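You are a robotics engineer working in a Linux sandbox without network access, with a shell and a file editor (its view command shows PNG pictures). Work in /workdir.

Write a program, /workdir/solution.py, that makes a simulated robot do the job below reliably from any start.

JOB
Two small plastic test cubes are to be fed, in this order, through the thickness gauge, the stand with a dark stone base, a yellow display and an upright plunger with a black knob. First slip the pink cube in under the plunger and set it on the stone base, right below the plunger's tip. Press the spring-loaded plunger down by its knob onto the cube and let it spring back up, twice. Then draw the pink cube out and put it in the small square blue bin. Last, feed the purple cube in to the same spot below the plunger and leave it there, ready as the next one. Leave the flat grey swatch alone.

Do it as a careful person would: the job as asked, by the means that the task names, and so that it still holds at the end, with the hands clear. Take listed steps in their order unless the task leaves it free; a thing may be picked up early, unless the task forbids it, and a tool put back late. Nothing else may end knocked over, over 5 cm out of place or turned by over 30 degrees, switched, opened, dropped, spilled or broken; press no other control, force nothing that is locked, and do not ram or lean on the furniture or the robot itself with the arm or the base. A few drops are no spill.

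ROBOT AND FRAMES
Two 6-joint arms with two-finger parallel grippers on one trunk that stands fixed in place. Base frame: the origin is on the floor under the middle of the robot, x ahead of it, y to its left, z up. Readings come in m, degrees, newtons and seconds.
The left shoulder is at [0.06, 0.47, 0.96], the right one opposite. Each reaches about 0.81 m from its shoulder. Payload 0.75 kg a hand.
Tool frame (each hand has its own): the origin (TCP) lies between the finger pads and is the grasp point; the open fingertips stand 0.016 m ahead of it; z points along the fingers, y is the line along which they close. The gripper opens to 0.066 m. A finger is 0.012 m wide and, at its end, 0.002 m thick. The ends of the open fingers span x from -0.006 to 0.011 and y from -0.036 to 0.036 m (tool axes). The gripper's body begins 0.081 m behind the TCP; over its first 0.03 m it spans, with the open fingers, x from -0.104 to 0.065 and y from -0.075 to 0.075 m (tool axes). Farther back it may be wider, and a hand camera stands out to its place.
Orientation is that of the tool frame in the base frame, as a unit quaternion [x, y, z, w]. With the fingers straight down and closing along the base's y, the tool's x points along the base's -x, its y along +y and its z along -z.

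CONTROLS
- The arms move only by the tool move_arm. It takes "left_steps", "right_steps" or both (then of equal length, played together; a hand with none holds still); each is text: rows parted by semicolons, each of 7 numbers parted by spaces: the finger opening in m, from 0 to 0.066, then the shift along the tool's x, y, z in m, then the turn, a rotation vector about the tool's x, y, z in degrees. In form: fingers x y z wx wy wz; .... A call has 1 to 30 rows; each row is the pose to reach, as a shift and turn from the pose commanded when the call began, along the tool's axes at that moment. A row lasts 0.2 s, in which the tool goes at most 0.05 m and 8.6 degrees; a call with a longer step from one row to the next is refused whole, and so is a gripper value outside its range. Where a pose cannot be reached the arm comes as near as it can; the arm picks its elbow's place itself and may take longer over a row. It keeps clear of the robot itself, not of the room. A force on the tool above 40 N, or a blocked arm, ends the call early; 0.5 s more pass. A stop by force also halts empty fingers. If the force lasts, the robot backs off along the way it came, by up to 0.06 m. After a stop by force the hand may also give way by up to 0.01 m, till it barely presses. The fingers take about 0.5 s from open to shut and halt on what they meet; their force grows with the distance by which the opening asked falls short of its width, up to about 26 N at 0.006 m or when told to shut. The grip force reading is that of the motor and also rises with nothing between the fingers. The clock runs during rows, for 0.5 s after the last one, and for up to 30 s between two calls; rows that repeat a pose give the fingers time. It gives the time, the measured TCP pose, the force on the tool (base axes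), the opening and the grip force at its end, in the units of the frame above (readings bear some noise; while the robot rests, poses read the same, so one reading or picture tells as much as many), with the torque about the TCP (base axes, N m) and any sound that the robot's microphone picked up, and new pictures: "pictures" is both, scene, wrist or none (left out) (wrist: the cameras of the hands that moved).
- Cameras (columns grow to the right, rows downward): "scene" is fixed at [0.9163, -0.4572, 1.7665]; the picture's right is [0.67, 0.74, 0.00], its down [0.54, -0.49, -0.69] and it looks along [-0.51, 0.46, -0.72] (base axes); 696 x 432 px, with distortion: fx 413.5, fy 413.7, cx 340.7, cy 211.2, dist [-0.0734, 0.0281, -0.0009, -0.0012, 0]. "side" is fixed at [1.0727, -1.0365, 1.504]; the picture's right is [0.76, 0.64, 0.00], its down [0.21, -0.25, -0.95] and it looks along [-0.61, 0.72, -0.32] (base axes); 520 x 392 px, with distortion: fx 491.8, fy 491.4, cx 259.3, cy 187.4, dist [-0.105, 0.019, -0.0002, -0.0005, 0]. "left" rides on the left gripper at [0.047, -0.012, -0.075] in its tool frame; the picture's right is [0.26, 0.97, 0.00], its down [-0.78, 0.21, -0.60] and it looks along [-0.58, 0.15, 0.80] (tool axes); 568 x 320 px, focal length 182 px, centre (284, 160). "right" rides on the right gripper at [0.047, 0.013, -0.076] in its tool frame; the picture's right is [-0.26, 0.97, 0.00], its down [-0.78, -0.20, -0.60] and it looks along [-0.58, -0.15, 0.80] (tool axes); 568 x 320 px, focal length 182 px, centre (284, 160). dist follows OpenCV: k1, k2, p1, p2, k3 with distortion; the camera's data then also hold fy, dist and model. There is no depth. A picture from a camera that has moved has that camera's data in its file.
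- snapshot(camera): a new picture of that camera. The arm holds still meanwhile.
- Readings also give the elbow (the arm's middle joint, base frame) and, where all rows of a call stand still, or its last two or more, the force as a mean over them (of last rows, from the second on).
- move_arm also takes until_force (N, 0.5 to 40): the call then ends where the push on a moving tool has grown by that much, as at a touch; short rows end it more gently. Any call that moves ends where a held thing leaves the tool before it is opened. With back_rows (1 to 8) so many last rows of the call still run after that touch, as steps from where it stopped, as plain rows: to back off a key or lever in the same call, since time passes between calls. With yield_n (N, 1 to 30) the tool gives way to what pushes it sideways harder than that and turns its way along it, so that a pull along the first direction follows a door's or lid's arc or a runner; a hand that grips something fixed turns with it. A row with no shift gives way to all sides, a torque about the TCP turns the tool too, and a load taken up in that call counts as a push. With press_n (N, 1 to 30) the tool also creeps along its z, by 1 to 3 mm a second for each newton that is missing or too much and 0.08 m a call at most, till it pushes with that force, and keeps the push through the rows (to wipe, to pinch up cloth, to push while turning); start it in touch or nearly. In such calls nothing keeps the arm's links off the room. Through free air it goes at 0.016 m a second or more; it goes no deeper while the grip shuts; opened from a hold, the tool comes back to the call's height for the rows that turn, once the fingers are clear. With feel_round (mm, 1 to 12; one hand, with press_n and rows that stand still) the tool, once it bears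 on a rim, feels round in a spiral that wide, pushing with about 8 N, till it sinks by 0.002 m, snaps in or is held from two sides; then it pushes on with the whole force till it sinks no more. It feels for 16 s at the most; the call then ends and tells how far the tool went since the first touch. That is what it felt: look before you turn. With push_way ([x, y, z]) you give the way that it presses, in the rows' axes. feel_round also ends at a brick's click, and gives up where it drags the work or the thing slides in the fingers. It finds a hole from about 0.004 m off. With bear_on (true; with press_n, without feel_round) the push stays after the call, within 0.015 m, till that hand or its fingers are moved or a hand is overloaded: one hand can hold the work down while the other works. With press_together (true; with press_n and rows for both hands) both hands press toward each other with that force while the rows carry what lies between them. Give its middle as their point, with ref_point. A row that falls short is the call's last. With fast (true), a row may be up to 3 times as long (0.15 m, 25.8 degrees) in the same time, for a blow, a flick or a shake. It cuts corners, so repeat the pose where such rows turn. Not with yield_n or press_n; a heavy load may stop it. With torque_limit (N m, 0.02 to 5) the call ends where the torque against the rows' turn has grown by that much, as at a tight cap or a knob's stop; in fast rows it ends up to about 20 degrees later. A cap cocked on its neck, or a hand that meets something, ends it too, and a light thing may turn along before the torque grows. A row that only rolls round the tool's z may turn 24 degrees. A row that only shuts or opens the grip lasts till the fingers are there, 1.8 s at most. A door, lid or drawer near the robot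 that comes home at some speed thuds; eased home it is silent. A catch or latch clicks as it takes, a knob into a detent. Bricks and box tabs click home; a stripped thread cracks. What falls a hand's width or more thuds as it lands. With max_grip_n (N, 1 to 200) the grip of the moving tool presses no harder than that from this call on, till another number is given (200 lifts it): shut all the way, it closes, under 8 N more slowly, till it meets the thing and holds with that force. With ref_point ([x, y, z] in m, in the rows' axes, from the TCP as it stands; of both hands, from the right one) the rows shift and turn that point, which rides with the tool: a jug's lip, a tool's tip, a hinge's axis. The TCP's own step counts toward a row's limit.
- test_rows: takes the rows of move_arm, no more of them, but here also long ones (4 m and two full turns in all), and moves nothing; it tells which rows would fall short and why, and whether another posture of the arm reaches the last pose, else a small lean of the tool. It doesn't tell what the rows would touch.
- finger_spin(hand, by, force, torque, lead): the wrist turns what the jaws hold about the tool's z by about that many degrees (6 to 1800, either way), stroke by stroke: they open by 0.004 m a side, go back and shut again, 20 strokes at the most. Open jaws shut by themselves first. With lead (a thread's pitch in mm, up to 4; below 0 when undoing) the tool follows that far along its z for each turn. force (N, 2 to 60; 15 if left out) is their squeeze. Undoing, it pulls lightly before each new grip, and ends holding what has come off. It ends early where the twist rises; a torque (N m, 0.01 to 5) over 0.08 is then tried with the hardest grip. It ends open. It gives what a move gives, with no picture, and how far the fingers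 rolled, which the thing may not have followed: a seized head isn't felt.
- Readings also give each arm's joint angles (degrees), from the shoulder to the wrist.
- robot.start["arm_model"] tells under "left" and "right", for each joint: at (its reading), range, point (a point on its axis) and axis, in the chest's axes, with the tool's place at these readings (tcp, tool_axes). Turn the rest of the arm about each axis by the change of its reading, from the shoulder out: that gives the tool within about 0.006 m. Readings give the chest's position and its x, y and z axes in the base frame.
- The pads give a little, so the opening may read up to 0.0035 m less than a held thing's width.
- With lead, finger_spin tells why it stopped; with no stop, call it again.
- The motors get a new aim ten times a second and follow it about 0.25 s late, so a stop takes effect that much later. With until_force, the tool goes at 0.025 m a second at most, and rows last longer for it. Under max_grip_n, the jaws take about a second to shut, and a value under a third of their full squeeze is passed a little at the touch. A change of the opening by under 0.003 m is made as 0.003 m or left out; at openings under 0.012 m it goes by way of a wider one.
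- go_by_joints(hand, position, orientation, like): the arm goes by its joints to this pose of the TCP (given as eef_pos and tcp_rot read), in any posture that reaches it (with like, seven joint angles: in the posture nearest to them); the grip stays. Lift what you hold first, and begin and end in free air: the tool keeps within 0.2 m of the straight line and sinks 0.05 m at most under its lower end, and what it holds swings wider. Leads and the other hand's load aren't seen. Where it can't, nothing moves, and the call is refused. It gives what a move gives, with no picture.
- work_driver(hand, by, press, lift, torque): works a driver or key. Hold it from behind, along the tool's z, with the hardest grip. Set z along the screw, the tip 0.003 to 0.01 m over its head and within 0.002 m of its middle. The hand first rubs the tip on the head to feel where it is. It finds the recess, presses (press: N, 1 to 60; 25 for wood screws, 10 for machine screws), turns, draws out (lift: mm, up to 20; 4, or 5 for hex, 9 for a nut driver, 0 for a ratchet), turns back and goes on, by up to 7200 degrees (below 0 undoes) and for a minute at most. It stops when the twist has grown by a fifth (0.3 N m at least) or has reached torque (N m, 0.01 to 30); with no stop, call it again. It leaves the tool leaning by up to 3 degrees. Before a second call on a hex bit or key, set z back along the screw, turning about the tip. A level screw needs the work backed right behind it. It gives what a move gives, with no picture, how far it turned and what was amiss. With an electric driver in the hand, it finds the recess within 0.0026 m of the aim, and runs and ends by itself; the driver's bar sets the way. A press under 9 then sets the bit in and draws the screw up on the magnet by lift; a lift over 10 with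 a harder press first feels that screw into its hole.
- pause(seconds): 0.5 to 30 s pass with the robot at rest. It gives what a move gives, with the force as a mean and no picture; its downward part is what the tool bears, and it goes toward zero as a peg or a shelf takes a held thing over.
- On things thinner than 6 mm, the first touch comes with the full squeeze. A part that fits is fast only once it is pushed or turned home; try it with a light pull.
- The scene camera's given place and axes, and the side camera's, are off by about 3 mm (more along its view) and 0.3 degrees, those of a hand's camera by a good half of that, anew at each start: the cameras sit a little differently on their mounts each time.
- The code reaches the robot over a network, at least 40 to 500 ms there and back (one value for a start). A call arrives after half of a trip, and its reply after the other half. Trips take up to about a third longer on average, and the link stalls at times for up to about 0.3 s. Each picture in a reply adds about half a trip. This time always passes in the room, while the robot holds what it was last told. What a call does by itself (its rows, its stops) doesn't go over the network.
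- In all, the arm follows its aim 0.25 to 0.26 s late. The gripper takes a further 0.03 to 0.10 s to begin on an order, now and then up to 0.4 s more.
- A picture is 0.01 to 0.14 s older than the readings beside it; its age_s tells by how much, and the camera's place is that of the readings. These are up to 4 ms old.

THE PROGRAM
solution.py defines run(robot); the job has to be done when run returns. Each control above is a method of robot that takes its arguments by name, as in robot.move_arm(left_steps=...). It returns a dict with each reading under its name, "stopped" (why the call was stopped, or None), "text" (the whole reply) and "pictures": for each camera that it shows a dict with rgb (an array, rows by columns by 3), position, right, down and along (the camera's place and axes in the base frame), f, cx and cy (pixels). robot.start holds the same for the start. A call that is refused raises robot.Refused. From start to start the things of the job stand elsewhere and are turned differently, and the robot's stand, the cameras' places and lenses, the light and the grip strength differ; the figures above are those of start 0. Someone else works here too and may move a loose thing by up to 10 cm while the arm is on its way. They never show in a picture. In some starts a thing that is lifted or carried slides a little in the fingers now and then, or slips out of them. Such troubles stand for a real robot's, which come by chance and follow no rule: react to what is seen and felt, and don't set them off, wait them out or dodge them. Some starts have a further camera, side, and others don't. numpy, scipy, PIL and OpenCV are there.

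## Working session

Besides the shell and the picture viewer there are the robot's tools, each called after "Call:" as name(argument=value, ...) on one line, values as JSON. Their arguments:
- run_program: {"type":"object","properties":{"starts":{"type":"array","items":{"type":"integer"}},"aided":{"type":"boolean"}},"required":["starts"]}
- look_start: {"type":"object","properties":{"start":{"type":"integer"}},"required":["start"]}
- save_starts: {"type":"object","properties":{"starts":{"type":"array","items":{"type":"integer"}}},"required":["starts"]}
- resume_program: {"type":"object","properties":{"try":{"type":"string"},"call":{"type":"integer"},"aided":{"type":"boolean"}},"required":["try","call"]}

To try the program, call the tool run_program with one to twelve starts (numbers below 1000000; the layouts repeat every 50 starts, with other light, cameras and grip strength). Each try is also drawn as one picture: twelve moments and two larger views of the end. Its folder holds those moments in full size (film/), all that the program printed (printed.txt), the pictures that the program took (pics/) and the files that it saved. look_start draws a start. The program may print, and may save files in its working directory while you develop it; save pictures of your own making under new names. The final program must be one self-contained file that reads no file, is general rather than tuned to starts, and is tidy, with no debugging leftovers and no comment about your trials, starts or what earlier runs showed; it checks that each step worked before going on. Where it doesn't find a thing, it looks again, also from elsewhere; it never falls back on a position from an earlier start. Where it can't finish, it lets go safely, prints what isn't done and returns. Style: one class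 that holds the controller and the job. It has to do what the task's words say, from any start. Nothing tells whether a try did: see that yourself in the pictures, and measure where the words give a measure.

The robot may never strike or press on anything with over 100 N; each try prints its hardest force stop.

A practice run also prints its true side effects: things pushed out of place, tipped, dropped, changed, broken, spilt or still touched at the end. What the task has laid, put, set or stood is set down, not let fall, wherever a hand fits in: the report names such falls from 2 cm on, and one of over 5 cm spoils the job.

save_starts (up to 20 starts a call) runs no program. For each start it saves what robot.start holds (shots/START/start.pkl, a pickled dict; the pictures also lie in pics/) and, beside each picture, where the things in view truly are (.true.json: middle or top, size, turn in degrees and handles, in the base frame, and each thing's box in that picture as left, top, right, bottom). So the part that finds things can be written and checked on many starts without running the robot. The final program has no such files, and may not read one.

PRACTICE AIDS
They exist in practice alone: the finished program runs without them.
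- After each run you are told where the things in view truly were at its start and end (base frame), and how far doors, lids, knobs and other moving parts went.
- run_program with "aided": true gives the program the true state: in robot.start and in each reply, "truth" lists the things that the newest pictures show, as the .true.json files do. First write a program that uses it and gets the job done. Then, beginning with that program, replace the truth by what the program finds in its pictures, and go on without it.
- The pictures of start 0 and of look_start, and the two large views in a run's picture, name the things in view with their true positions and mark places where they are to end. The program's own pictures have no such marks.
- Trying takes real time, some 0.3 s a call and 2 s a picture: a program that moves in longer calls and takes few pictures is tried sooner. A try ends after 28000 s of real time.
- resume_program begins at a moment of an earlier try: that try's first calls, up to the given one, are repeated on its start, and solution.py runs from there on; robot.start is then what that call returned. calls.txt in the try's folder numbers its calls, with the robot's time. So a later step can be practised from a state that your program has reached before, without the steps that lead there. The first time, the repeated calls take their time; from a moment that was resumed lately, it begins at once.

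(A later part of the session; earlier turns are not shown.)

View /workdir/w/a.png

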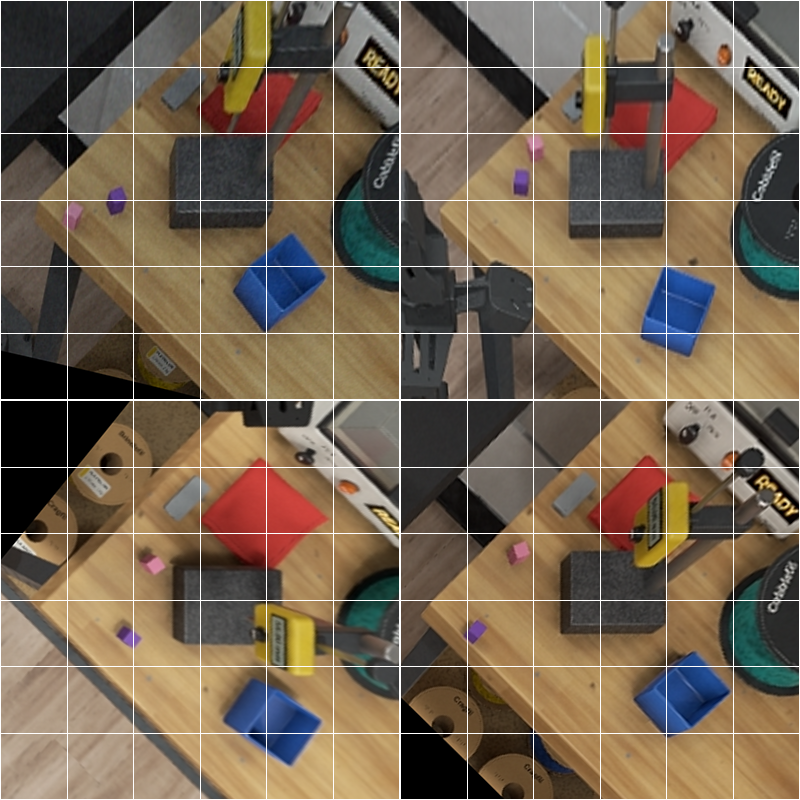

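```bash
cd /workdir && wc -l p_*.py && cat build.sh && cat p_job.py
```

```text
  124 p_arm.py
   50 p_dbg.py
   15 p_drop.py
  107 p_geom.py
  931 p_job.py
  324 p_vision.py
 1551 total
cd /workdir; cat p_geom.py p_vision.py p_arm.py p_job.py > solution.py
[ "$1" = dbg ] && cat p_dbg.py >> solution.py
python3 -c "import solution"
# --------------------------------------------------------------------- job

CUBES = ("pink", "purple")
TITLES = {"gauge": "the gauge", "bin": "the bin", "pink": "the pink cube", "purple": "the purple cube"}
WORK_MIDDLE = np.array([0.45, 0.0, BENCH])
# Room, in the gauge's frame, that is left to the flat and to the tall other things on the bench.
KEEP_ABOVE = ([-0.07, 0.06, -0.1], [0.2, 0.3, -0.0215])
KEEP_OUT = (([0.195, -0.14, -0.1], [0.6, 0.3, 0.036]),
            ([0.27, 0.07, -0.1], [0.6, 0.6, 0.18]),
            ([0.18, 0.16, -0.1], [0.6, 0.6, 0.18]),
            ([0.09, 0.25, -0.1], [0.6, 0.6, 0.18]))
GRIP_POINT = np.array([0.005, 0.0, 0.0095])
PRESS_POINT = np.array([0.0085, 0.0, 0.0135])
WIDE, AJAR, NARROW, LOOSE, SHUT = 0.066, 0.042, 0.033, 0.028, 0.0
# Ways to grip: opening, the cube's place beside and ahead of the grip point, and cost.
GRIPS = ((AJAR, 0.0, 0.0, 0.0), (NARROW, 0.0, 0.0, 1.5), (WIDE, 0.017, 0.0, 4.0), (WIDE, -0.017, 0.0, 4.0),
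         (NARROW, 0.0, 0.006, 5.0), (WIDE, 0.017, 0.006, 7.0), (WIDE, -0.017, 0.006, 7.0))
STROKE = PLUNGER_GAP - CUBE
ON_SPOT = 0.004
ATTEMPTS = 7


def variances(*deviations):
    return np.diag(np.square(deviations))


def choices(*ranges):
    """All combinations of the values, as one array for each range."""
    return np.array(list(product(*ranges))).T


def degrees(*values):
    return np.array(values) * DEG


def line_of_approach(pose, stations):
    """Poses that lie (back, up) from a pose, or from each of a stack."""
    return np.stack([shifted(pose, up * UP - back * level_ahead(pose)) for back, up in stations], axis=-3)


def resting_pose(rotation, held, spot):
    """Tool pose in which the held cube touches down on an edge so as to rock onto `spot`."""
    corners = placed(held, skin(CUBE_BOX, CUBE)) @ np.swapaxes(rotation, -1, -2)
    centre = rotation @ held[:3, 3]
    drop = centre[..., 2] - corners[..., 2].min(axis=-1)
    edge = np.take_along_axis(corners, np.argsort(corners[..., 2])[..., :2, None], axis=-2).mean(axis=-2)
    lean = (centre - edge) * [1, 1, 0]
    rock = (unit(lean) * CUBE / 2 - lean) / 2  # the edge skids back by the other half
    return frame(rotation, spot - rock + drop[..., None] * UP - centre)


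def tilt_cost(rotations, held):
    """Cost of setting the held cube down askew; it must not roll onto another face."""
    tilt = np.arccos((rotations @ held[:3, 2])[:, 2].clip(-1, 1))
    return np.where(tilt < 39 * DEG, tilt, np.inf)


class GaugeJob:
    """Controller and job. A step that goes wrong raises RuntimeError and is tried anew."""

    def __init__(self, robot):
        self.robot, self.reading = robot, robot.start
        self.arms = {hand: arm_geometry(robot.start, hand) for hand in HANDS}
        for index, (hand, arm) in enumerate(self.arms.items()):
            arm.command = self.read_pose(hand)
            arm.camera = np.linalg.inv(arm.command) @ make_view(robot.start["pictures"][hand]).pose
            arm.aim = inverse(arm, arm.command)
            arm.park = arm.aim - [np.sign(arm.shoulder[1]) * 20 * DEG, 0, 0, 0, 0, 0]
            arm.opening = robot.start[hand + "_gripper_width"]
            arm.lag, arm.rising = USUAL_LAG.copy(), np.ones(6, bool)
            arm.errors = np.zeros(9)  # offsets of the joints, then of the camera on its mount
            arm.states = slice(6 + 9 * index, 15 + 9 * index)
            arm.cube, arm.held = None, None  # name and tool-frame pose of the cube in the fingers
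            arm.exit = None  # height to rise to and pose to go to, to get out of a tight place
            arm.snags = []  # postures in which the arm was stopped
            arm.used, arm.parked, arm.calibrated = False, True, False
        self.fixed_cameras = [camera for camera in robot.start["pictures"] if camera not in HANDS]
        self.cov = variances(*np.zeros(6), *2 * (*degrees(0.8, 1, 1.2, 2.5, 2.5, 5), 0.002, 0.002, 0.002))
        self.things, self.doubts, self.first_places = {}, {}, {}
        self.loose, self.seen, self.lost = ["bin", *CUBES], set(), set(TITLES)
        self.presses, self.fed = 0, None

    # ---- where the hands are

    def read_pose(self, hand):
        return frame(Rotation.from_quat(self.reading[hand + "_tcp_rot"]).as_matrix(),
                     self.reading[hand + "_eef_pos"])

    def joints(self, hand):
        """True joint angles, as far as they are known."""
        arm = self.arms[hand]
        return inverse(arm, self.read_pose(hand)) + arm.errors[:6]

    def tool(self, hand):
        return forward(self.arms[hand], self.joints(hand))[0]

    def holder(self, name):
        return next((hand for hand, arm in self.arms.items() if arm.cube == name), None)

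    def nearest_hands(self):
        """The hands, the one that is at work first."""
        return sorted(HANDS, key=lambda hand: self.arms[hand].parked)

    # ---- moving

    def send(self, hand, aims, rest=1):
        """Play commanded joint angles as rows, then hold the last for `rest` rows."""
        arm, rows, last = self.arms[hand], [], self.arms[hand].aim
        for aim in aims:
            step = step_between(*forward(arm, np.array([last, aim]))[0])
            count = int(max(np.linalg.norm(step[:3]) / 0.04, np.linalg.norm(step[3:]) / (7 * DEG),
                            np.abs(aim - last).max() / (10 * DEG))) + 1
            rows += list(np.linspace(last, aim, count + 1)[1:])
            last = aim
        rows += [last] * rest
        for first in range(0, len(rows), 30):
            part = np.array(rows[first:first + 30])
            poses = forward(arm, part)[0]
            steps = [step_between(arm.command, pose) for pose in poses]
            text = "; ".join(" ".join(f"{value:.6f}" for value in (arm.opening, *step[:3], *step[3:] / DEG))
                             for step in steps)
            self.reading = self.robot.move_arm(**{hand + "_steps": text})
            arm.command, arm.aim = poses[-1], part[-1]
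            if self.reading["stopped"]:
                arm.command = self.read_pose(hand)
                arm.aim = inverse(arm, arm.command)
            if arm.cube and self.reading[hand + "_gripper_width"] < 0.6 * CUBE:
                name, arm.cube, arm.held = arm.cube, None, None
                self.note(name, self.tool(hand), BENCH, 0.02)
                self.lost.add(name)
                raise RuntimeError(f"{TITLES[name]} slipped out of the fingers")
            if self.reading["stopped"]:
                arm.snags.append(self.joints(hand))
                raise RuntimeError(self.reading["stopped"])

    def follow(self, hand, path):
        """Go through true joint angles, leading each joint by its friction."""
        arm, aims = self.arms[hand], []
        last, aim, moved = self.joints(hand), arm.aim, np.zeros(6, bool)
        for joints in path:
            moving = np.abs(joints - last) * LEVERS > 0.0003
            arm.rising = np.where(moving, joints > last, arm.rising)
            last, moved = np.where(moving, joints, last), moved | moving
            aim = np.where(moved, joints - arm.errors[:6] + np.where(arm.rising, arm.lag[1], arm.lag[0]), aim)
            aims.append(aim)
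        self.send(hand, aims)
        lag = arm.aim - (self.joints(hand) - arm.errors[:6])
        for joint in np.flatnonzero(moved):
            way = int(arm.rising[joint])
            arm.lag[way, joint] = USUAL_LAG[way, joint] + np.clip(
                lag[joint] - USUAL_LAG[way, joint], -LAG_RANGE[joint], LAG_RANGE[joint])

    def glide(self, hand, *poses, pace=0.008):
        """Take the tool along straight lines through the poses."""
        last, line = self.tool(hand), []
        for pose in poses:
            step = step_between(last, pose)
            count = int(max(np.linalg.norm(step[:3]), 0.15 * np.linalg.norm(step[3:])) / pace) + 1
            line += [nudged(last, step * share) for share in np.linspace(0, 1, count + 1)[1:]]
            last = pose
        self.follow(hand, inverse(self.arms[hand], np.array(line)))

    def settle(self, hand, pose, tolerance):
        """Glide to a pose and correct until the tool rests there."""
        for attempt in range(6):
            self.glide(hand, pose)
            miss = np.linalg.norm(self.tool(hand)[:3, 3] - pose[:3, 3])
            if miss < tolerance + 0.0003 * attempt:
                return
        if miss > tolerance + 0.004:
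            self.arms[hand].snags.append(self.joints(hand))
            raise RuntimeError(f"the {hand} hand stays {miss * 1000:.0f} mm off its aim")

    def push(self, hand, pose):
        """Move the command on by as much as the joints are short of a pose."""
        arm = self.arms[hand]
        self.send(hand, [arm.aim + inverse(arm, pose) - self.joints(hand)])

    def set_fingers(self, hand, opening):
        if opening != self.arms[hand].opening:
            self.arms[hand].opening = opening
            self.send(hand, [], rest=4)

    def withdraw(self, hand):
        """Leave a tight place by the way noted on going in."""
        arm = self.arms[hand]
        if arm.exit:
            (height, outside), tool = arm.exit, self.tool(hand)
            self.glide(hand, shifted(tool, max(height - tool[2, 3], 0.0) * UP), outside)
            arm.exit = None

    def obstacles(self, ignore):
        """(pose, box, whether things are set on it) for all that the arm has to keep off."""
        found = [(frame(), ([-2, -2, 0], [2, 2, BENCH]), True)]
        if "gauge" in self.things:
            found += [(self.things["gauge"], box, part == "stone")
                      for part, box in GAUGE_PARTS.items() if part not in ignore]
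            found += [(self.first_places["gauge"], box, box is KEEP_ABOVE) for box in (KEEP_ABOVE, *KEEP_OUT)]
        else:
            found.append((frame(position=WORK_MIDDLE), ([-0.1, -0.25, 0], [0.4, 0.25, 0.3]), False))
        if "bin" in self.things and "bin" not in ignore:
            found += [(self.things["bin"], box, False) for box in bin_walls()]
        return found + [(self.things[name], CUBE_BOX, False) for name in CUBES
                        if name in self.things and name not in ignore and not self.holder(name)]

    def clearance(self, hand, joints, opening, held=None, ignore=(), landing=False):
        """Least distance of the arm from the things, for each row of joint angles.

        With `landing`, the fingertips and the cube may come down onto the bench and the stone.
        """
        arm = self.arms[hand]
        pose, elbow, wrist = forward(arm, joints)
        shell = hand_points(opening, held)
        share = np.linspace(0, 1, 11)[:, None]
        links = np.concatenate([wrist[:, None] + share * (elbow - wrist)[:, None],
                                elbow[:, None] + share[1:6] * (arm.shoulder - elbow)[:, None],
                                (wrist + 0.03 * pose[:, :3, 2])[:, None]], axis=1)
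        points = np.concatenate([placed(pose, shell), links], axis=1)
        radius = np.r_[np.zeros(len(shell)), np.full(links.shape[1], 0.03)]
        tips = np.r_[shell[:, 2] > -0.025, np.zeros(links.shape[1], bool)]
        room = np.full(len(joints), np.inf)
        for place, box, support in self.obstacles(ignore):
            inner = local(place, points)
            distance = box_distance(inner, box) - radius
            if support and landing:
                distance[tips & (inner[..., 2] > box[1][2] - 0.003)] = np.inf
            room = np.minimum(room, distance.min(axis=1))
        return room

    def choose(self, hands, ways, costs, opening, held=None, ignore=(), wanted=0.012, least=0.003):
        """The best hand and way, or None. A way is given by the tool poses that it passes."""
        best, lowest = None, np.inf
        for hand in hands:
            arm = self.arms[hand]
            joints = inverse(arm, ways)
            usable = np.flatnonzero(((joints > JOINTS_LOW) & (joints < JOINTS_HIGH)).all(axis=(1, 2)))
            joints = joints[usable]
            total = (costs[usable] + 0.8 * arm.parked + 0.3 * (hand != HANDS[0])
                     + np.abs(joints[:, 0] - self.joints(hand)) @ [0.3, 0.3, 0.3, 0.2, 0.2, 0.1]
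                     + 0.12 * (24 - joints[..., 4].min(axis=1) / DEG).clip(0)
                     + np.interp(joints[..., 2].min(axis=1) / DEG, (30, 50, 62), (9.0, 0.7, 0.0)))
            for snag in arm.snags:
                total += 2 * np.exp(-np.square((joints - snag) / (12 * DEG)).sum(axis=2)).max(axis=1)
            order = np.argsort(total)
            for batch in (order[k:k + 30] for k in range(0, len(order), 30)):
                if total[batch[0]] >= lowest:
                    break
                room = self.clearance(hand, joints[batch, -1], opening, held, ignore, True)
                batch, room = batch[room > least], room[room > least]
                if not len(batch):
                    continue
                for station in range(ways.shape[1] - 1):
                    room = np.minimum(room, self.clearance(hand, joints[batch, station], opening, held, ignore, True))
                final = np.where(room < least, np.inf, total[batch] + 500 * (wanted - room).clip(0))
                if final.min() < lowest:
                    index, lowest = usable[batch[final.argmin()]], final.min()
                    best = SimpleNamespace(hand=hand, index=index, poses=ways[index], cost=lowest,
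                                           rotation=ways[index, -1, :3, :3])
        return best

    def travel(self, hand, goal):
        """Go to a pose, raising the shoulder and folding the elbow on the way so as to keep clear."""
        arm = self.arms[hand]
        if arm.parked:
            self.unpark(hand)
        start, end = self.joints(hand), inverse(arm, goal)
        opening = max(arm.opening, self.reading[hand + "_gripper_width"])
        share, lift, fold = np.meshgrid(np.linspace(0, 1, int(np.abs(end - start) @ LEVERS / 0.04) + 2),
                                        np.arange(0, 33, 2) * DEG, np.arange(0, 61, 6) * DEG, indexing="ij")
        lattice = start + share[..., None] * (end - start)
        lattice[..., 1] -= lift + fold / 2
        lattice[..., 2] += fold
        room = self.clearance(hand, lattice.reshape(-1, 6), opening, arm.held).reshape(share.shape)
        costs = (1 + 3 * lift + 1.5 * fold + 1e4 * (lattice[..., 2] > 160 * DEG)
                 + np.interp(room, (-0.05, 0.0, 0.005, 0.015, 0.035), (1e4, 500, 60, 12, 0)))
        if arm.cube:  # carry it low and over the bench, in case it slips
            x, _, z = np.moveaxis(forward(arm, lattice)[0][..., :3, 3], -1, 0)
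            costs += 20 * (z - BENCH).clip(0) + 200 * (min(x[0, 0, 0], x[-1, 0, 0]) - x).clip(0)
        path = paced(arm, lattice[cheapest_walk(costs)])
< truncated lines 291-645 >
...se)[2, 3]
            self.push(hand, shifted(pose, (height - 0.003) * UP))
            miss = (self.tool(hand) - pose)[:3, 3]
            stalled = height - miss[2] < 0.0008 and miss[2] < 0.002
            if (stalled and np.hypot(*miss[:2]) < 0.0015) or miss[2] < -0.006:
                break
        self.let_go(hand, floor, opening)

    def let_go(self, hand, floor, opening):
        arm = self.arms[hand]
        name, cube = arm.cube, self.tool(hand) @ arm.held
        arm.cube, arm.held = None, None
        self.note(name, cube, floor, 0.004)
        self.set_fingers(hand, opening)
        self.withdraw(hand)

    def set_aside(self, hand):
        """Set what a hand holds down on a free spot between places where things have stood."""
        arm = self.arms[hand]
        if not arm.cube:
            return
        ground = [pose[:3, 3] * [1, 1, 0] + BENCH * UP for pose in self.first_places.values()]
        spots = np.array([(1 - share) * a + share * b for a, b in combinations(ground, 2)
                          for share in (0.15, 0.35, 0.65, 0.85)])
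        azimuth, pitch, index = choices(np.arange(-120, 121, 15) * DEG, degrees(33, 42, 52, 64, 78), range(len(spots)))
        rotations, spots = pointing(azimuth, pitch), spots[index.astype(int)]
        ways = line_of_approach(resting_pose(rotations, arm.held, spots), ((0.03, 0.05), (0, 0.02), (0, 0.005), (0, 0)))
        reach = np.max([np.linalg.norm(spots - other.shoulder, axis=1) for other in self.arms.values()], axis=0)
        choice = self.choose([hand], ways, 2 * tilt_cost(rotations, arm.held) + 15 * reach, WIDE, arm.held, wanted=0.02)
        if not choice:
            raise RuntimeError(f"there is no free spot for {TITLES[arm.cube]}")
        far, near, above, rest = choice.poses
        self.travel(hand, far)
        arm.exit = (near[2, 3], far)
        self.glide(hand, near)
        self.settle(hand, above, 0.003)
        self.set_down(hand, rest, BENCH, AJAR)

    # ---- the gauge

    def feed_poses(self, rotation, held):
        return line_of_approach(resting_pose(rotation, held, self.things["gauge"][:3, 3]),
                                ((0.1, 0.02), (0.07, 0.017), (0.04, 0.013), (0, 0.008), (0, 0)))

    def feed_way(self, hands, held, taker=None):
        """The best way to set a held cube under the plunger, or None.

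        The cube is, if possible, turned so that the hand `taker` can draw it out again.
        """
        gauge = self.things["gauge"]
        turned, pitch = choices(np.arange(-100, 101, 5), np.arange(18, 33, 2) * DEG)
        rotations = pointing(heading(gauge) + turned * DEG, pitch)
        costs = 0.6 * np.abs(turned) * DEG + 4 * np.abs(pitch - 23 * DEG) + tilt_cost(rotations, held)
        for angle in range(0, 90, 10) if taker else ():
            if not self.grasp_way([taker], "pink", gauge @ frame(turn(2, angle * DEG), CUBE / 2 * UP)):
                costs += 3.0 * (np.abs((turned - angle + 45) % 90 - 45) < 11)
        return self.choose(hands, self.feed_poses(rotations, held), costs, AJAR, held, ignore=(self.fed,))

    def feed(self, name):
        """Pick a cube up, slip it in under the plunger and set it down there."""
        self.fed = name
        hand = self.fetch(name, self.feed_way)
        arm = self.arms[hand]
        binning = name == "pink" and "bin" in self.things and self.bin_way(HANDS, arm.held)
        for _ in range(4):
            way = self.feed_way([hand], arm.held, binning and binning.hand)
            if not way:
                raise RuntimeError("there is no way in under the plunger")
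            rotation = way.rotation
            self.travel(hand, self.feed_poses(rotation, arm.held)[0])
            if self.unmoved(hand, "gauge", 0.008):
                poses = self.feed_poses(rotation, arm.held)
                arm.exit = (poses[3, 2, 3], poses[0])
                self.glide(hand, poses[2])
                if self.unmoved(hand, "gauge", 0.004):
                    break
                self.withdraw(hand)
            arm.snags.append(self.joints(hand))
            self.sight_gauge(hand)
        else:
            raise RuntimeError("the gauge doesn't stay in place")
        self.settle(hand, self.feed_poses(rotation, arm.held)[3], 0.002)
        self.look(hand)
        rest = self.feed_poses(rotation, arm.held)[4]
        self.settle(hand, shifted(rest, 0.005 * UP), 0.001)
        self.set_down(hand, rest, self.things["gauge"][2, 3], AJAR)

    def off_spot(self, name):
        """How far a cube is seen to rest from the spot below the plunger's tip."""
        hands = self.nearest_hands()
        self.inspect(hands, name)
        if "gauge" not in self.seen:
            self.sight_gauge(hands[0])
        cube = self.things[name]
        return np.hypot(*local(self.things["gauge"], cube[:3, 3])[:2]) if self.on_stone(cube) else np.inf

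    def put_under_plunger(self, name, tolerance=ON_SPOT):
        """See to it that a cube rests on the stone, right below the plunger's tip."""
        if self.fed != name or self.holder(name) or self.off_spot(name) > tolerance:
            self.feed(name)
            if self.off_spot(name) > ON_SPOT:
                raise RuntimeError(f"{TITLES[name]} isn't right below the tip")

    def knob_pose(self, rotation, depth):
        return holding_at(rotation, PRESS_POINT, placed(self.things["gauge"], [[0, 0, KNOB_TOP - depth]])[0])

    def press_way(self, hands):
        """Hand, and its pose before the knob."""
        turned, pitch = choices(np.arange(-120, 121, 5) * DEG, degrees(17, 20, 24, 28))
        rotations = pointing(heading(self.things["gauge"]) + turned, pitch)
        ways = line_of_approach(self.knob_pose(rotations, 0.0), ((0.06, 0.024), (0, 0.014), (0, -STROKE)))
        costs = 0.2 * np.abs(turned) + 3 * np.abs(pitch - 22 * DEG)
        choice = self.choose(hands, ways, costs, SHUT, ignore=("knob", "plunger"), wanted=0.02, least=0.008)
        if not choice:
            raise RuntimeError("no hand can get at the knob")
        return choice.hand, choice.poses[0]

    def knob_is_up(self, hand):
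        """Look from before the knob, and then from elsewhere, whether the plunger stands up."""
        cov = variances(0.002, 0.002, 0.002, *degrees(0.1, 0.1, 0.1))
        knob = placed(self.things["gauge"], [[0, 0, KNOB_TOP]])[0]
        views = chain([self.look(hand)], self.views_of([hand], knob, 55 * DEG, 0.18))
        return any(convincing(fit(view, "knob", self.things["gauge"], cov), 0.5, 0.5) for view in views)

    def press(self):
        """Press the plunger down till it stops on the cube, and let it spring back up."""
        hand = self.press_way(HANDS)[0]
        self.calibrate(hand)
        far = self.press_way([hand])[1]
        rotation = far[:3, :3]

        def depth():
            return KNOB_TOP - local(self.things["gauge"], placed(self.tool(hand), [PRESS_POINT]))[0, 2]

        self.travel(hand, far)
        if not self.unmoved(hand, "gauge", 0.008):
            self.sight_gauge(hand)
            self.travel(hand, far := self.press_way([hand])[1])
            rotation = far[:3, :3]
        self.set_fingers(hand, SHUT)
        self.arms[hand].exit = (self.knob_pose(rotation, -0.018)[2, 3], far)
        self.settle(hand, self.knob_pose(rotation, -0.014), 0.003)
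        self.settle(hand, self.knob_pose(rotation, -0.006), 0.002)
        depths, stalled = [depth()], False
        while not stalled and len(depths) < 32 and depths[-1] < STROKE + 0.01:
            self.push(hand, self.knob_pose(rotation, depths[-1] + 0.006))
            depths.append(depth())
            stalled = len(depths) > 4 and depths[-1] > STROKE - 0.008 and depths[-1] - depths[-5] < 0.0025
        self.presses += stalled
        self.withdraw(hand)
        if not stalled:
            self.arms[hand].snags.append(self.joints(hand))
            self.sight_gauge(hand)
            raise RuntimeError("the plunger didn't come to a stop on the cube")

    def measure(self, count):
        """See to it that the plunger has been pressed onto the pink cube so often and is back up."""
        if self.presses < count:
            self.put_under_plunger("pink", 1.4 * ON_SPOT)
            self.press()
        if not self.knob_is_up(self.nearest_hands()[0]):
            raise RuntimeError("the plunger isn't seen to have sprung back")

    # ---- the bin

    def bin_way(self, hands, held):
        """The best way to bring a held cube down in the bin, as low as the rim lets the hand; or None."""
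        tray, shifts = self.things["bin"], np.linspace(-0.02, 0.02, 5)
        azimuth, pitch, x, y = choices(np.arange(-130, 131, 7.5) * DEG, np.arange(20, 69, 4) * DEG, shifts, shifts)
        rests = resting_pose(pointing(azimuth, pitch), held, placed(tray, np.c_[x, y, np.full(len(x), BIN_FLOOR)]))
        near = np.any([np.linalg.norm(rests[:, :3, 3] - self.arms[hand].tool * rests[:, :3, 2]
                                      - self.arms[hand].shoulder, axis=1) < 0.61 for hand in hands], axis=0)
        rests, shell = rests[near], hand_points(LOOSE, held)
        points = placed(np.linalg.inv(tray) @ rests, shell[(shell[:, 0] > -0.02) & (shell[:, 2] > -0.1)])
        over_wall = np.abs(np.abs(points[..., :2]).max(axis=2) - BIN_HALF + BIN_WALL / 2) < BIN_WALL / 2 + 0.006
        lifts = np.where(over_wall, BIN_HEIGHT + 0.004 - points[..., 2], 0.0).max(axis=1).clip(0)
        rests, rise = shifted(rests, lifts[:, None] * UP), (BIN_HEIGHT + 0.008 - lifts)[:, None] * UP
        costs = (np.interp(lifts, (0.0, 0.015, 0.033, 0.044), (0.0, 1.8, 6.7, 14.0), right=np.inf)
                 + (40 * np.hypot(x, y) + 2 * np.abs(pitch - 52 * DEG))[near])
        for back in (0.07, 0.0):
            above = shifted(rests, rise)
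            far = shifted(above, 0.005 * UP - back * level_ahead(rests))
            ways = np.stack([far, shifted(above, (far - above)[:, :3, 3] / 2), above, rests], axis=1)
            way = self.choose(hands, ways, costs, LOOSE, held, ignore=("pink", "bin"), wanted=0.012, least=0.005)
            if way and self.clearance(way.hand, inverse(self.arms[way.hand], way.poses[:3]), LOOSE, held,
                                      ("pink",)).min() > 0.003:
                way.lift = lifts[way.index]
                return way
        return None

    def carry_to_bin(self):
        """Draw the pink cube out and set it down in the bin."""
        if not self.holder("pink"):
            self.inspect(self.nearest_hands(), "pink")
        hand = self.fetch("pink", self.bin_way)
        arm = self.arms[hand]
        for _ in range(4):
            self.find("bin")
            tray, held, way = self.things["bin"], arm.held, self.bin_way([hand], arm.held)
            if not way:
                raise RuntimeError("there is no way into the bin")
            self.travel(hand, way.poses[0])
            self.look(hand)
            seen = "bin" in self.seen
            if self.still_at("bin", tray, 0.008):
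                arm.exit = (way.poses[2, 2, 3], way.poses[0])
                self.settle(hand, way.poses[2], 0.004)
                self.look(hand)
                seen |= "bin" in self.seen
                slide = np.linalg.norm((arm.held - held)[:3, 3])
                if seen and self.still_at("bin", tray, 0.008) and slide < 0.004:
                    break
                self.withdraw(hand)
            if not seen:
                self.inspect([hand], "bin")
        else:
            raise RuntimeError("the bin doesn't stay in place")
        rest = shifted(way.poses[3], (self.things["bin"] - tray)[:3, 3])
        self.settle(hand, shifted(rest, 0.012 * UP), 0.002)
        if way.lift > 0.002:
            self.settle(hand, rest, 0.002)
            self.let_go(hand, BENCH + BIN_FLOOR, LOOSE)
        else:
            self.set_down(hand, rest, BENCH + BIN_FLOOR, LOOSE)
        self.lost.add("pink")

    def pink_in_bin(self):
        """Look into the bin for the pink cube."""
        hands = self.nearest_hands()
        for view in chain(map(self.look, hands[:1]), self.views_of(hands, self.things["bin"][:3, 3], 70 * DEG, 0.2),
                          map(self.look, self.fixed_cameras)):
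            tray, eye = self.things["bin"], view.pose[:3, 3]
            for pixel, _ in blobs(view, "pink"):
                way = ray(view, pixel)
                place = local(tray, eye + way * (tray[2, 3] + CUBE - eye[2]) / way[2])
                if np.abs(place[:2]).max() < BIN_HALF - BIN_WALL:
                    return True
        return False

    def discard(self):
        """See to it that the pink cube lies in the bin; it is then no longer looked for."""
        self.find("bin")
        if "pink" not in self.lost or not self.pink_in_bin():
            self.carry_to_bin()
            if not self.pink_in_bin():
                raise RuntimeError("the pink cube isn't seen in the bin")
        self.loose.remove("pink")
        del self.things["pink"]

    # ---- the whole job

    def leave_ready(self):
        """Put the purple cube under the plunger, take the hands clear and see that it has stayed there."""
        self.put_under_plunger("purple")
        before = self.things["purple"]
        for hand in HANDS:
            self.park(hand)
        for camera in self.fixed_cameras:
            self.look(camera)
        if np.linalg.norm((self.things["purple"] - before)[:3, 3]) > 0.012:
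            raise RuntimeError("the purple cube has been moved")

    def attempt(self, title, action, tries):
        """Try an action till it works, getting the hands out of tight places first; tells whether it did."""
        for _ in range(tries):
            try:
                for hand in HANDS:
                    self.withdraw(hand)
                action()
                return True
            except (RuntimeError, self.robot.Refused) as trouble:
                print(f"{title}: {trouble}")
        return False

    def step(self, action, *arguments):
        self.look(self.fixed_cameras[0])
        self.find("gauge")
        action(*arguments)

    def run(self):
        for camera in self.fixed_cameras:
            self.survey(make_view(self.robot.start["pictures"][camera]), close=False)
        steps = [("set the pink cube under the plunger", self.put_under_plunger, "pink"),
                 ("press the plunger once", self.measure, 1),
                 ("press the plunger a second time", self.measure, 2),
                 ("put the pink cube in the bin", self.discard),
                 ("set the purple cube under the plunger", self.leave_ready)]
        while steps and self.attempt(steps[0][0], partial(self.step, *steps[0][1:]), ATTEMPTS):
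            print("done:", steps.pop(0)[0])
        for hand in HANDS:
            self.attempt("let go", partial(self.set_aside, hand), 3)
            self.attempt("take the hand clear", partial(self.park, hand), 3)
        for step in steps:
            print("not done:", step[0])


def run(robot):
    GaugeJob(robot).run()
```

```bash
cd /workdir && cat p_geom.py p_arm.py
```

```text
"""Feed two test cubes through a thickness gauge with a two-armed robot.

The things are found by fitting edge models to the pictures. Every hand picture
of the gauge also refines the arm's joint offsets, so that the hand can be put
where it is wanted although its readings are several degrees off.

Poses are 4 x 4 matrices in the base frame; lengths are in m, angles in radians.
"""
from functools import partial
from itertools import chain, combinations, product
from types import SimpleNamespace

import cv2
import numpy as np
from scipy.ndimage import gaussian_filter1d, minimum_filter
from scipy.spatial.transform import Rotation

DEG = np.pi / 180
UP = np.array([0.0, 0.0, 1.0])
HANDS = ("right", "left")

# The things, each in its own frame. The gauge's origin is on the stone under
# the plunger's tip, with x toward the column and z up. Boxes are (low, high).
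BENCH = 0.86
CUBE = 0.02
STONE_HEIGHT = 0.031
BIN_HEIGHT = 0.045
BIN_HALF = 0.041
BIN_WALL = 0.003
BIN_FLOOR = 0.004
CUBE_BOX = ([-CUBE / 2] * 3, [CUBE / 2] * 3)
BIN_BOX = ([-BIN_HALF, -BIN_HALF, 0.0], [BIN_HALF, BIN_HALF, BIN_HEIGHT])
PLUNGER_GAP = 0.055
KNOB_TOP = 0.249
GAUGE_PARTS = {
    "stone": ([-0.05, -0.055, -0.029], [0.09, 0.055, 0.0]),
    "display": ([-0.0342, -0.036, 0.107], [-0.0062, 0.036, 0.1717]),
    "button": ([-0.047, -0.01, 0.112], [-0.03, 0.01, 0.132]),
    "sleeve": ([-0.007, -0.009, 0.111], [0.009, 0.009, 0.169]),
    "bracket": ([0.009, -0.0136, 0.1325], [0.08, 0.0136, 0.156]),
    "column": ([0.0546, -0.011, 0.0], [0.0766, 0.011, 0.1915]),
    "plunger": ([-0.0038, -0.0038, 0.056], [0.0038, 0.0038, 0.238]),
    "knob": ([-0.0128, -0.0128, 0.238], [0.0128, 0.0128, KNOB_TOP]),
}
SOLIDS = {"gauge": [GAUGE_PARTS[part] for part in ("stone", "display", "column")],
          "bin": [BIN_BOX], "pink": [CUBE_BOX], "purple": [CUBE_BOX]}
SCREEN = SimpleNamespace(x=-0.0364, half=0.0321, low=0.1397, high=0.1635, bezel=0.0027)


# ---------------------------------------------------------------- geometry

def frame(rotation=np.eye(3), position=(0.0, 0.0, 0.0)):
    """Pose, or stack of poses, from rotation and position."""
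    pose = np.zeros(np.broadcast_shapes(np.shape(rotation)[:-2], np.shape(position)[:-1]) + (4, 4))
    pose[..., :3, :3], pose[..., :3, 3], pose[..., 3, 3] = rotation, position, 1.0
    return pose


def turn(axis, angle):
    """Rotation, or stack of rotations, about axis 0, 1 or 2."""
    b, c = (axis + 1) % 3, (axis + 2) % 3
    rotation = np.zeros(np.shape(angle) + (3, 3))
    rotation[..., axis, axis] = 1.0
    rotation[..., b, b] = rotation[..., c, c] = np.cos(angle)
    rotation[..., c, b], rotation[..., b, c] = np.sin(angle), -np.sin(angle)
    return rotation


def nudged(pose, step):
    """The pose after a shift and a turn along its own axes."""
    return pose @ frame(Rotation.from_rotvec(step[3:]).as_matrix(), step[:3])


def step_between(first, second):
    """The shift and turn that `nudged` needs to take `first` to `second`."""
    change = np.linalg.inv(first) @ second
    return np.r_[change[:3, 3], Rotation.from_matrix(change[:3, :3]).as_rotvec()]


def shifted(pose, shift):
    return frame(pose[..., :3, :3], pose[..., :3, 3] + shift)


def placed(pose, points):
    """Points of a frame, in the frame that its pose is given in."""
    return np.asarray(points) @ np.swapaxes(pose[..., :3, :3], -1, -2) + pose[..., None, :3, 3]


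def local(pose, points):
    return (points - pose[:3, 3]) @ pose[:3, :3]


def heading(pose):
    return np.arctan2(pose[1, 0], pose[0, 0])


def unit(vectors):
    return vectors / np.maximum(np.linalg.norm(vectors, axis=-1, keepdims=True), 1e-12)


def box_distance(points, box):
    """Signed distance of points from a box."""
    x, y, z = (np.abs(points[..., k] - (low + high) / 2) - (high - low) / 2 for k, (low, high) in enumerate(zip(*box)))
    outside = np.sqrt(np.maximum(x, 0) ** 2 + np.maximum(y, 0) ** 2 + np.maximum(z, 0) ** 2)
    return outside + np.minimum(np.maximum(np.maximum(x, y), z), 0)


# --------------------------------------------------------------------- arm

# Joints: waist, shoulder, elbow, forearm roll, wrist pitch, wrist roll. The limits keep
# off the ends of the ranges, the stretched elbow and the straight wrist.
JOINTS_LOW = np.array([-120, -70, 30, -168, 13, -168]) * DEG
JOINTS_HIGH = np.array([120, 66, 150, 168, 120, 168]) * DEG
LEVERS = np.array([0.6, 0.6, 0.45, 0.1, 0.2, 0.04])
LINK_TO_TOOL = turn(1, np.pi / 2)
# How far the command leads a joint that moves down its range (first row) or up it.
USUAL_LAG = np.array([[-0.18, -1.8, -0.4, -0.15, -0.3, -0.2], [0.18, 0.1, 0.2, 0.15, 0.25, 0.2]]) * DEG
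LAG_RANGE = np.array([0.4, 1.6, 0.8, 1.0, 0.8, 1.0]) * DEG


def arm_geometry(start, hand):
    model = start["arm_model"][hand]
    shoulder, elbow, wrist = np.array(model["point"])[[1, 3, 5]]
    upper = elbow - shoulder
    return SimpleNamespace(
        shoulder=shoulder + start["chest position"], upper=np.linalg.norm(upper),
        fore=np.linalg.norm(wrist - elbow), tool=np.linalg.norm(model["tcp"] - wrist),
        lean=np.arctan2(np.hypot(*upper[:2]) * np.sign(upper[0]), upper[2]) - model["at"][1] * DEG)


def forward(arm, joints):
    """Tool pose, elbow and wrist centre for joint angles, or for a stack of them."""
    q = np.moveaxis(joints, -1, 0)
    waist = turn(2, q[0])
    forearm = waist @ turn(1, q[1] + q[2] - np.pi / 2)
    elbow = arm.shoulder + arm.upper * (waist @ turn(1, q[1] + arm.lean))[..., 2]
    wrist = elbow + arm.fore * forearm[..., 0]
    rotation = forearm @ turn(0, q[3]) @ turn(1, q[4]) @ turn(0, q[5]) @ LINK_TO_TOOL
    return frame(rotation, wrist + arm.tool * rotation[..., 2]), elbow, wrist


def inverse(arm, pose):
    """Joint angles for a tool pose, or a stack; beyond reach the elbow is all but straight."""
    x, y, z = np.moveaxis(pose[..., :3, 3] - arm.tool * pose[..., :3, 2] - arm.shoulder, -1, 0)
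    waist, rise = np.arctan2(y, x), np.arctan2(z, np.hypot(x, y))
    span = np.clip(np.sqrt(x * x + y * y + z * z), 0.1, 0.992 * (arm.upper + arm.fore))
    shoulder = (np.pi / 2 - arm.lean - rise
                - np.arccos((arm.upper ** 2 + span ** 2 - arm.fore ** 2) / (2 * arm.upper * span)))
    dip = np.arccos((arm.fore ** 2 + span ** 2 - arm.upper ** 2) / (2 * arm.fore * span)) - rise
    rest = np.swapaxes(turn(2, waist) @ turn(1, dip), -1, -2) @ pose[..., :3, :3] @ LINK_TO_TOOL.T
    return np.stack([waist, shoulder, dip + np.pi / 2 - shoulder,
                     np.arctan2(rest[..., 1, 0], -rest[..., 2, 0]), np.arccos(rest[..., 0, 0].clip(-1, 1)),
                     np.arctan2(rest[..., 0, 1], rest[..., 0, 2])], axis=-1)


def paced(arm, path):
    """A joint path resampled into rows of even, moderate speed."""
    moves = np.linalg.norm(np.diff(forward(arm, path)[0][:, :3, 3], axis=0), axis=1)
    turns = np.abs(np.diff(path, axis=0)) / (np.array([3, 3, 4, 8, 5, 8]) * DEG)
    clock = np.r_[0, np.cumsum(np.maximum(moves / 0.025, turns.max(axis=1)) + 1e-6)]
    ticks = np.linspace(0, clock[-1], int(clock[-1]) + 2)[1:]
    return np.stack([np.interp(ticks, clock, joint) for joint in path.T], axis=1)


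def cheapest_walk(costs):
    """Indices of the cheapest walk through a lattice, from its first node to the end of its first axis."""
    to_go = np.full(costs.shape, np.inf)
    to_go[-1, 0, 0] = 0.0
    for _ in range(2 * sum(costs.shape)):
        to_go = np.minimum(to_go, minimum_filter(to_go, 3, mode="nearest") + costs)
    walk, steps = [np.zeros(3, int)], np.array(list(product((-1, 0, 1), repeat=3)))
    while to_go[tuple(walk[-1])] > 0:
        around = np.clip(walk[-1] + steps, 0, np.array(costs.shape) - 1)
        walk.append(around[to_go[tuple(around.T)].argmin()])
    return tuple(np.transpose(walk))


def pointing(azimuth, pitch):
    """Tool rotation with the fingers `pitch` below level, closing along a level line."""
    return turn(2, azimuth) @ turn(1, pitch) @ LINK_TO_TOOL


def holding_at(rotation, tool_point, target):
    """Tool pose with this rotation that brings a point of the tool to the target."""
    return frame(rotation, target - rotation @ tool_point)


def level_ahead(pose):
    return unit(pose[..., :3, 2] * [1, 1, 0])


def skin(box, spacing):
    """Points spread over the edges of a box."""
    grids = [np.linspace(a, b, int(np.ceil((b - a) / spacing)) + 1) for a, b in zip(*box)]
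    points = np.array(list(product(*grids)))
    return points[(np.isclose(points, box[0]) | np.isclose(points, box[1])).sum(axis=1) >= 2]


# A finger's cross-sections in the tool frame: z, then the range of x and of y from the pad.
FINGER = np.array([[-0.075, -0.028, 0.028, 0.009, 0.042], [-0.064, -0.028, 0.028, 0.009, 0.042],
                   [-0.058, -0.028, 0.028, 0.007, 0.027], [-0.048, -0.028, 0.028, 0.007, 0.027],
                   [-0.037, -0.023, 0.02, 0.006, 0.022], [0.016, -0.002, 0.009, 0.0, 0.002]])
HAND_BODY = np.vstack([
    skin(([-0.035, -0.075, -0.095], [0.035, 0.075, -0.072]), 0.02),
    skin(([-0.04, -0.035, -0.165], [0.03, 0.035, -0.095]), 0.035),
    skin(([0.04, -0.026, -0.097], [0.065, 0.026, -0.078]), 0.011),
    placed(frame(turn(1, 25 * DEG), [-0.104, 0.0, -0.094]), skin(([0, -0.023, -0.024], [0.06, 0.023, 0]), 0.016)),
])


def finger_sections(opening, depths):
    """Tool-frame corners of the fingers' cross-sections: (finger, section, corner, xyz)."""
    x_low, x_high, y_low, y_high = (np.interp(depths, FINGER[:, 0], column) for column in FINGER.T[1:])
    corners = np.stack([np.c_[x, y + opening / 2, depths] for x in (x_low, x_high) for y in (y_low, y_high)], axis=1)
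    return np.stack([corners, corners * [1, -1, 1]])


def hand_points(opening, held):
    """Tool-frame points on the hand, at one opening or several, and on the cube at pose `held` in it."""
    fingers = [finger_sections(width, np.linspace(-0.075, 0.016, 19)).reshape(-1, 3) for width in np.ravel(opening)]
    cube = [] if held is None else [placed(held, skin(CUBE_BOX, CUBE / 2))]
    return np.vstack([HAND_BODY, *fingers, *cube])


def bin_walls():
    inner = BIN_HALF - BIN_WALL
    return [box for a, b in ((-BIN_HALF, -inner), (inner, BIN_HALF))
            for box in (([a, -BIN_HALF, 0], [b, BIN_HALF, BIN_HEIGHT]),
                        ([-BIN_HALF, a, 0], [BIN_HALF, b, BIN_HEIGHT]))]
```

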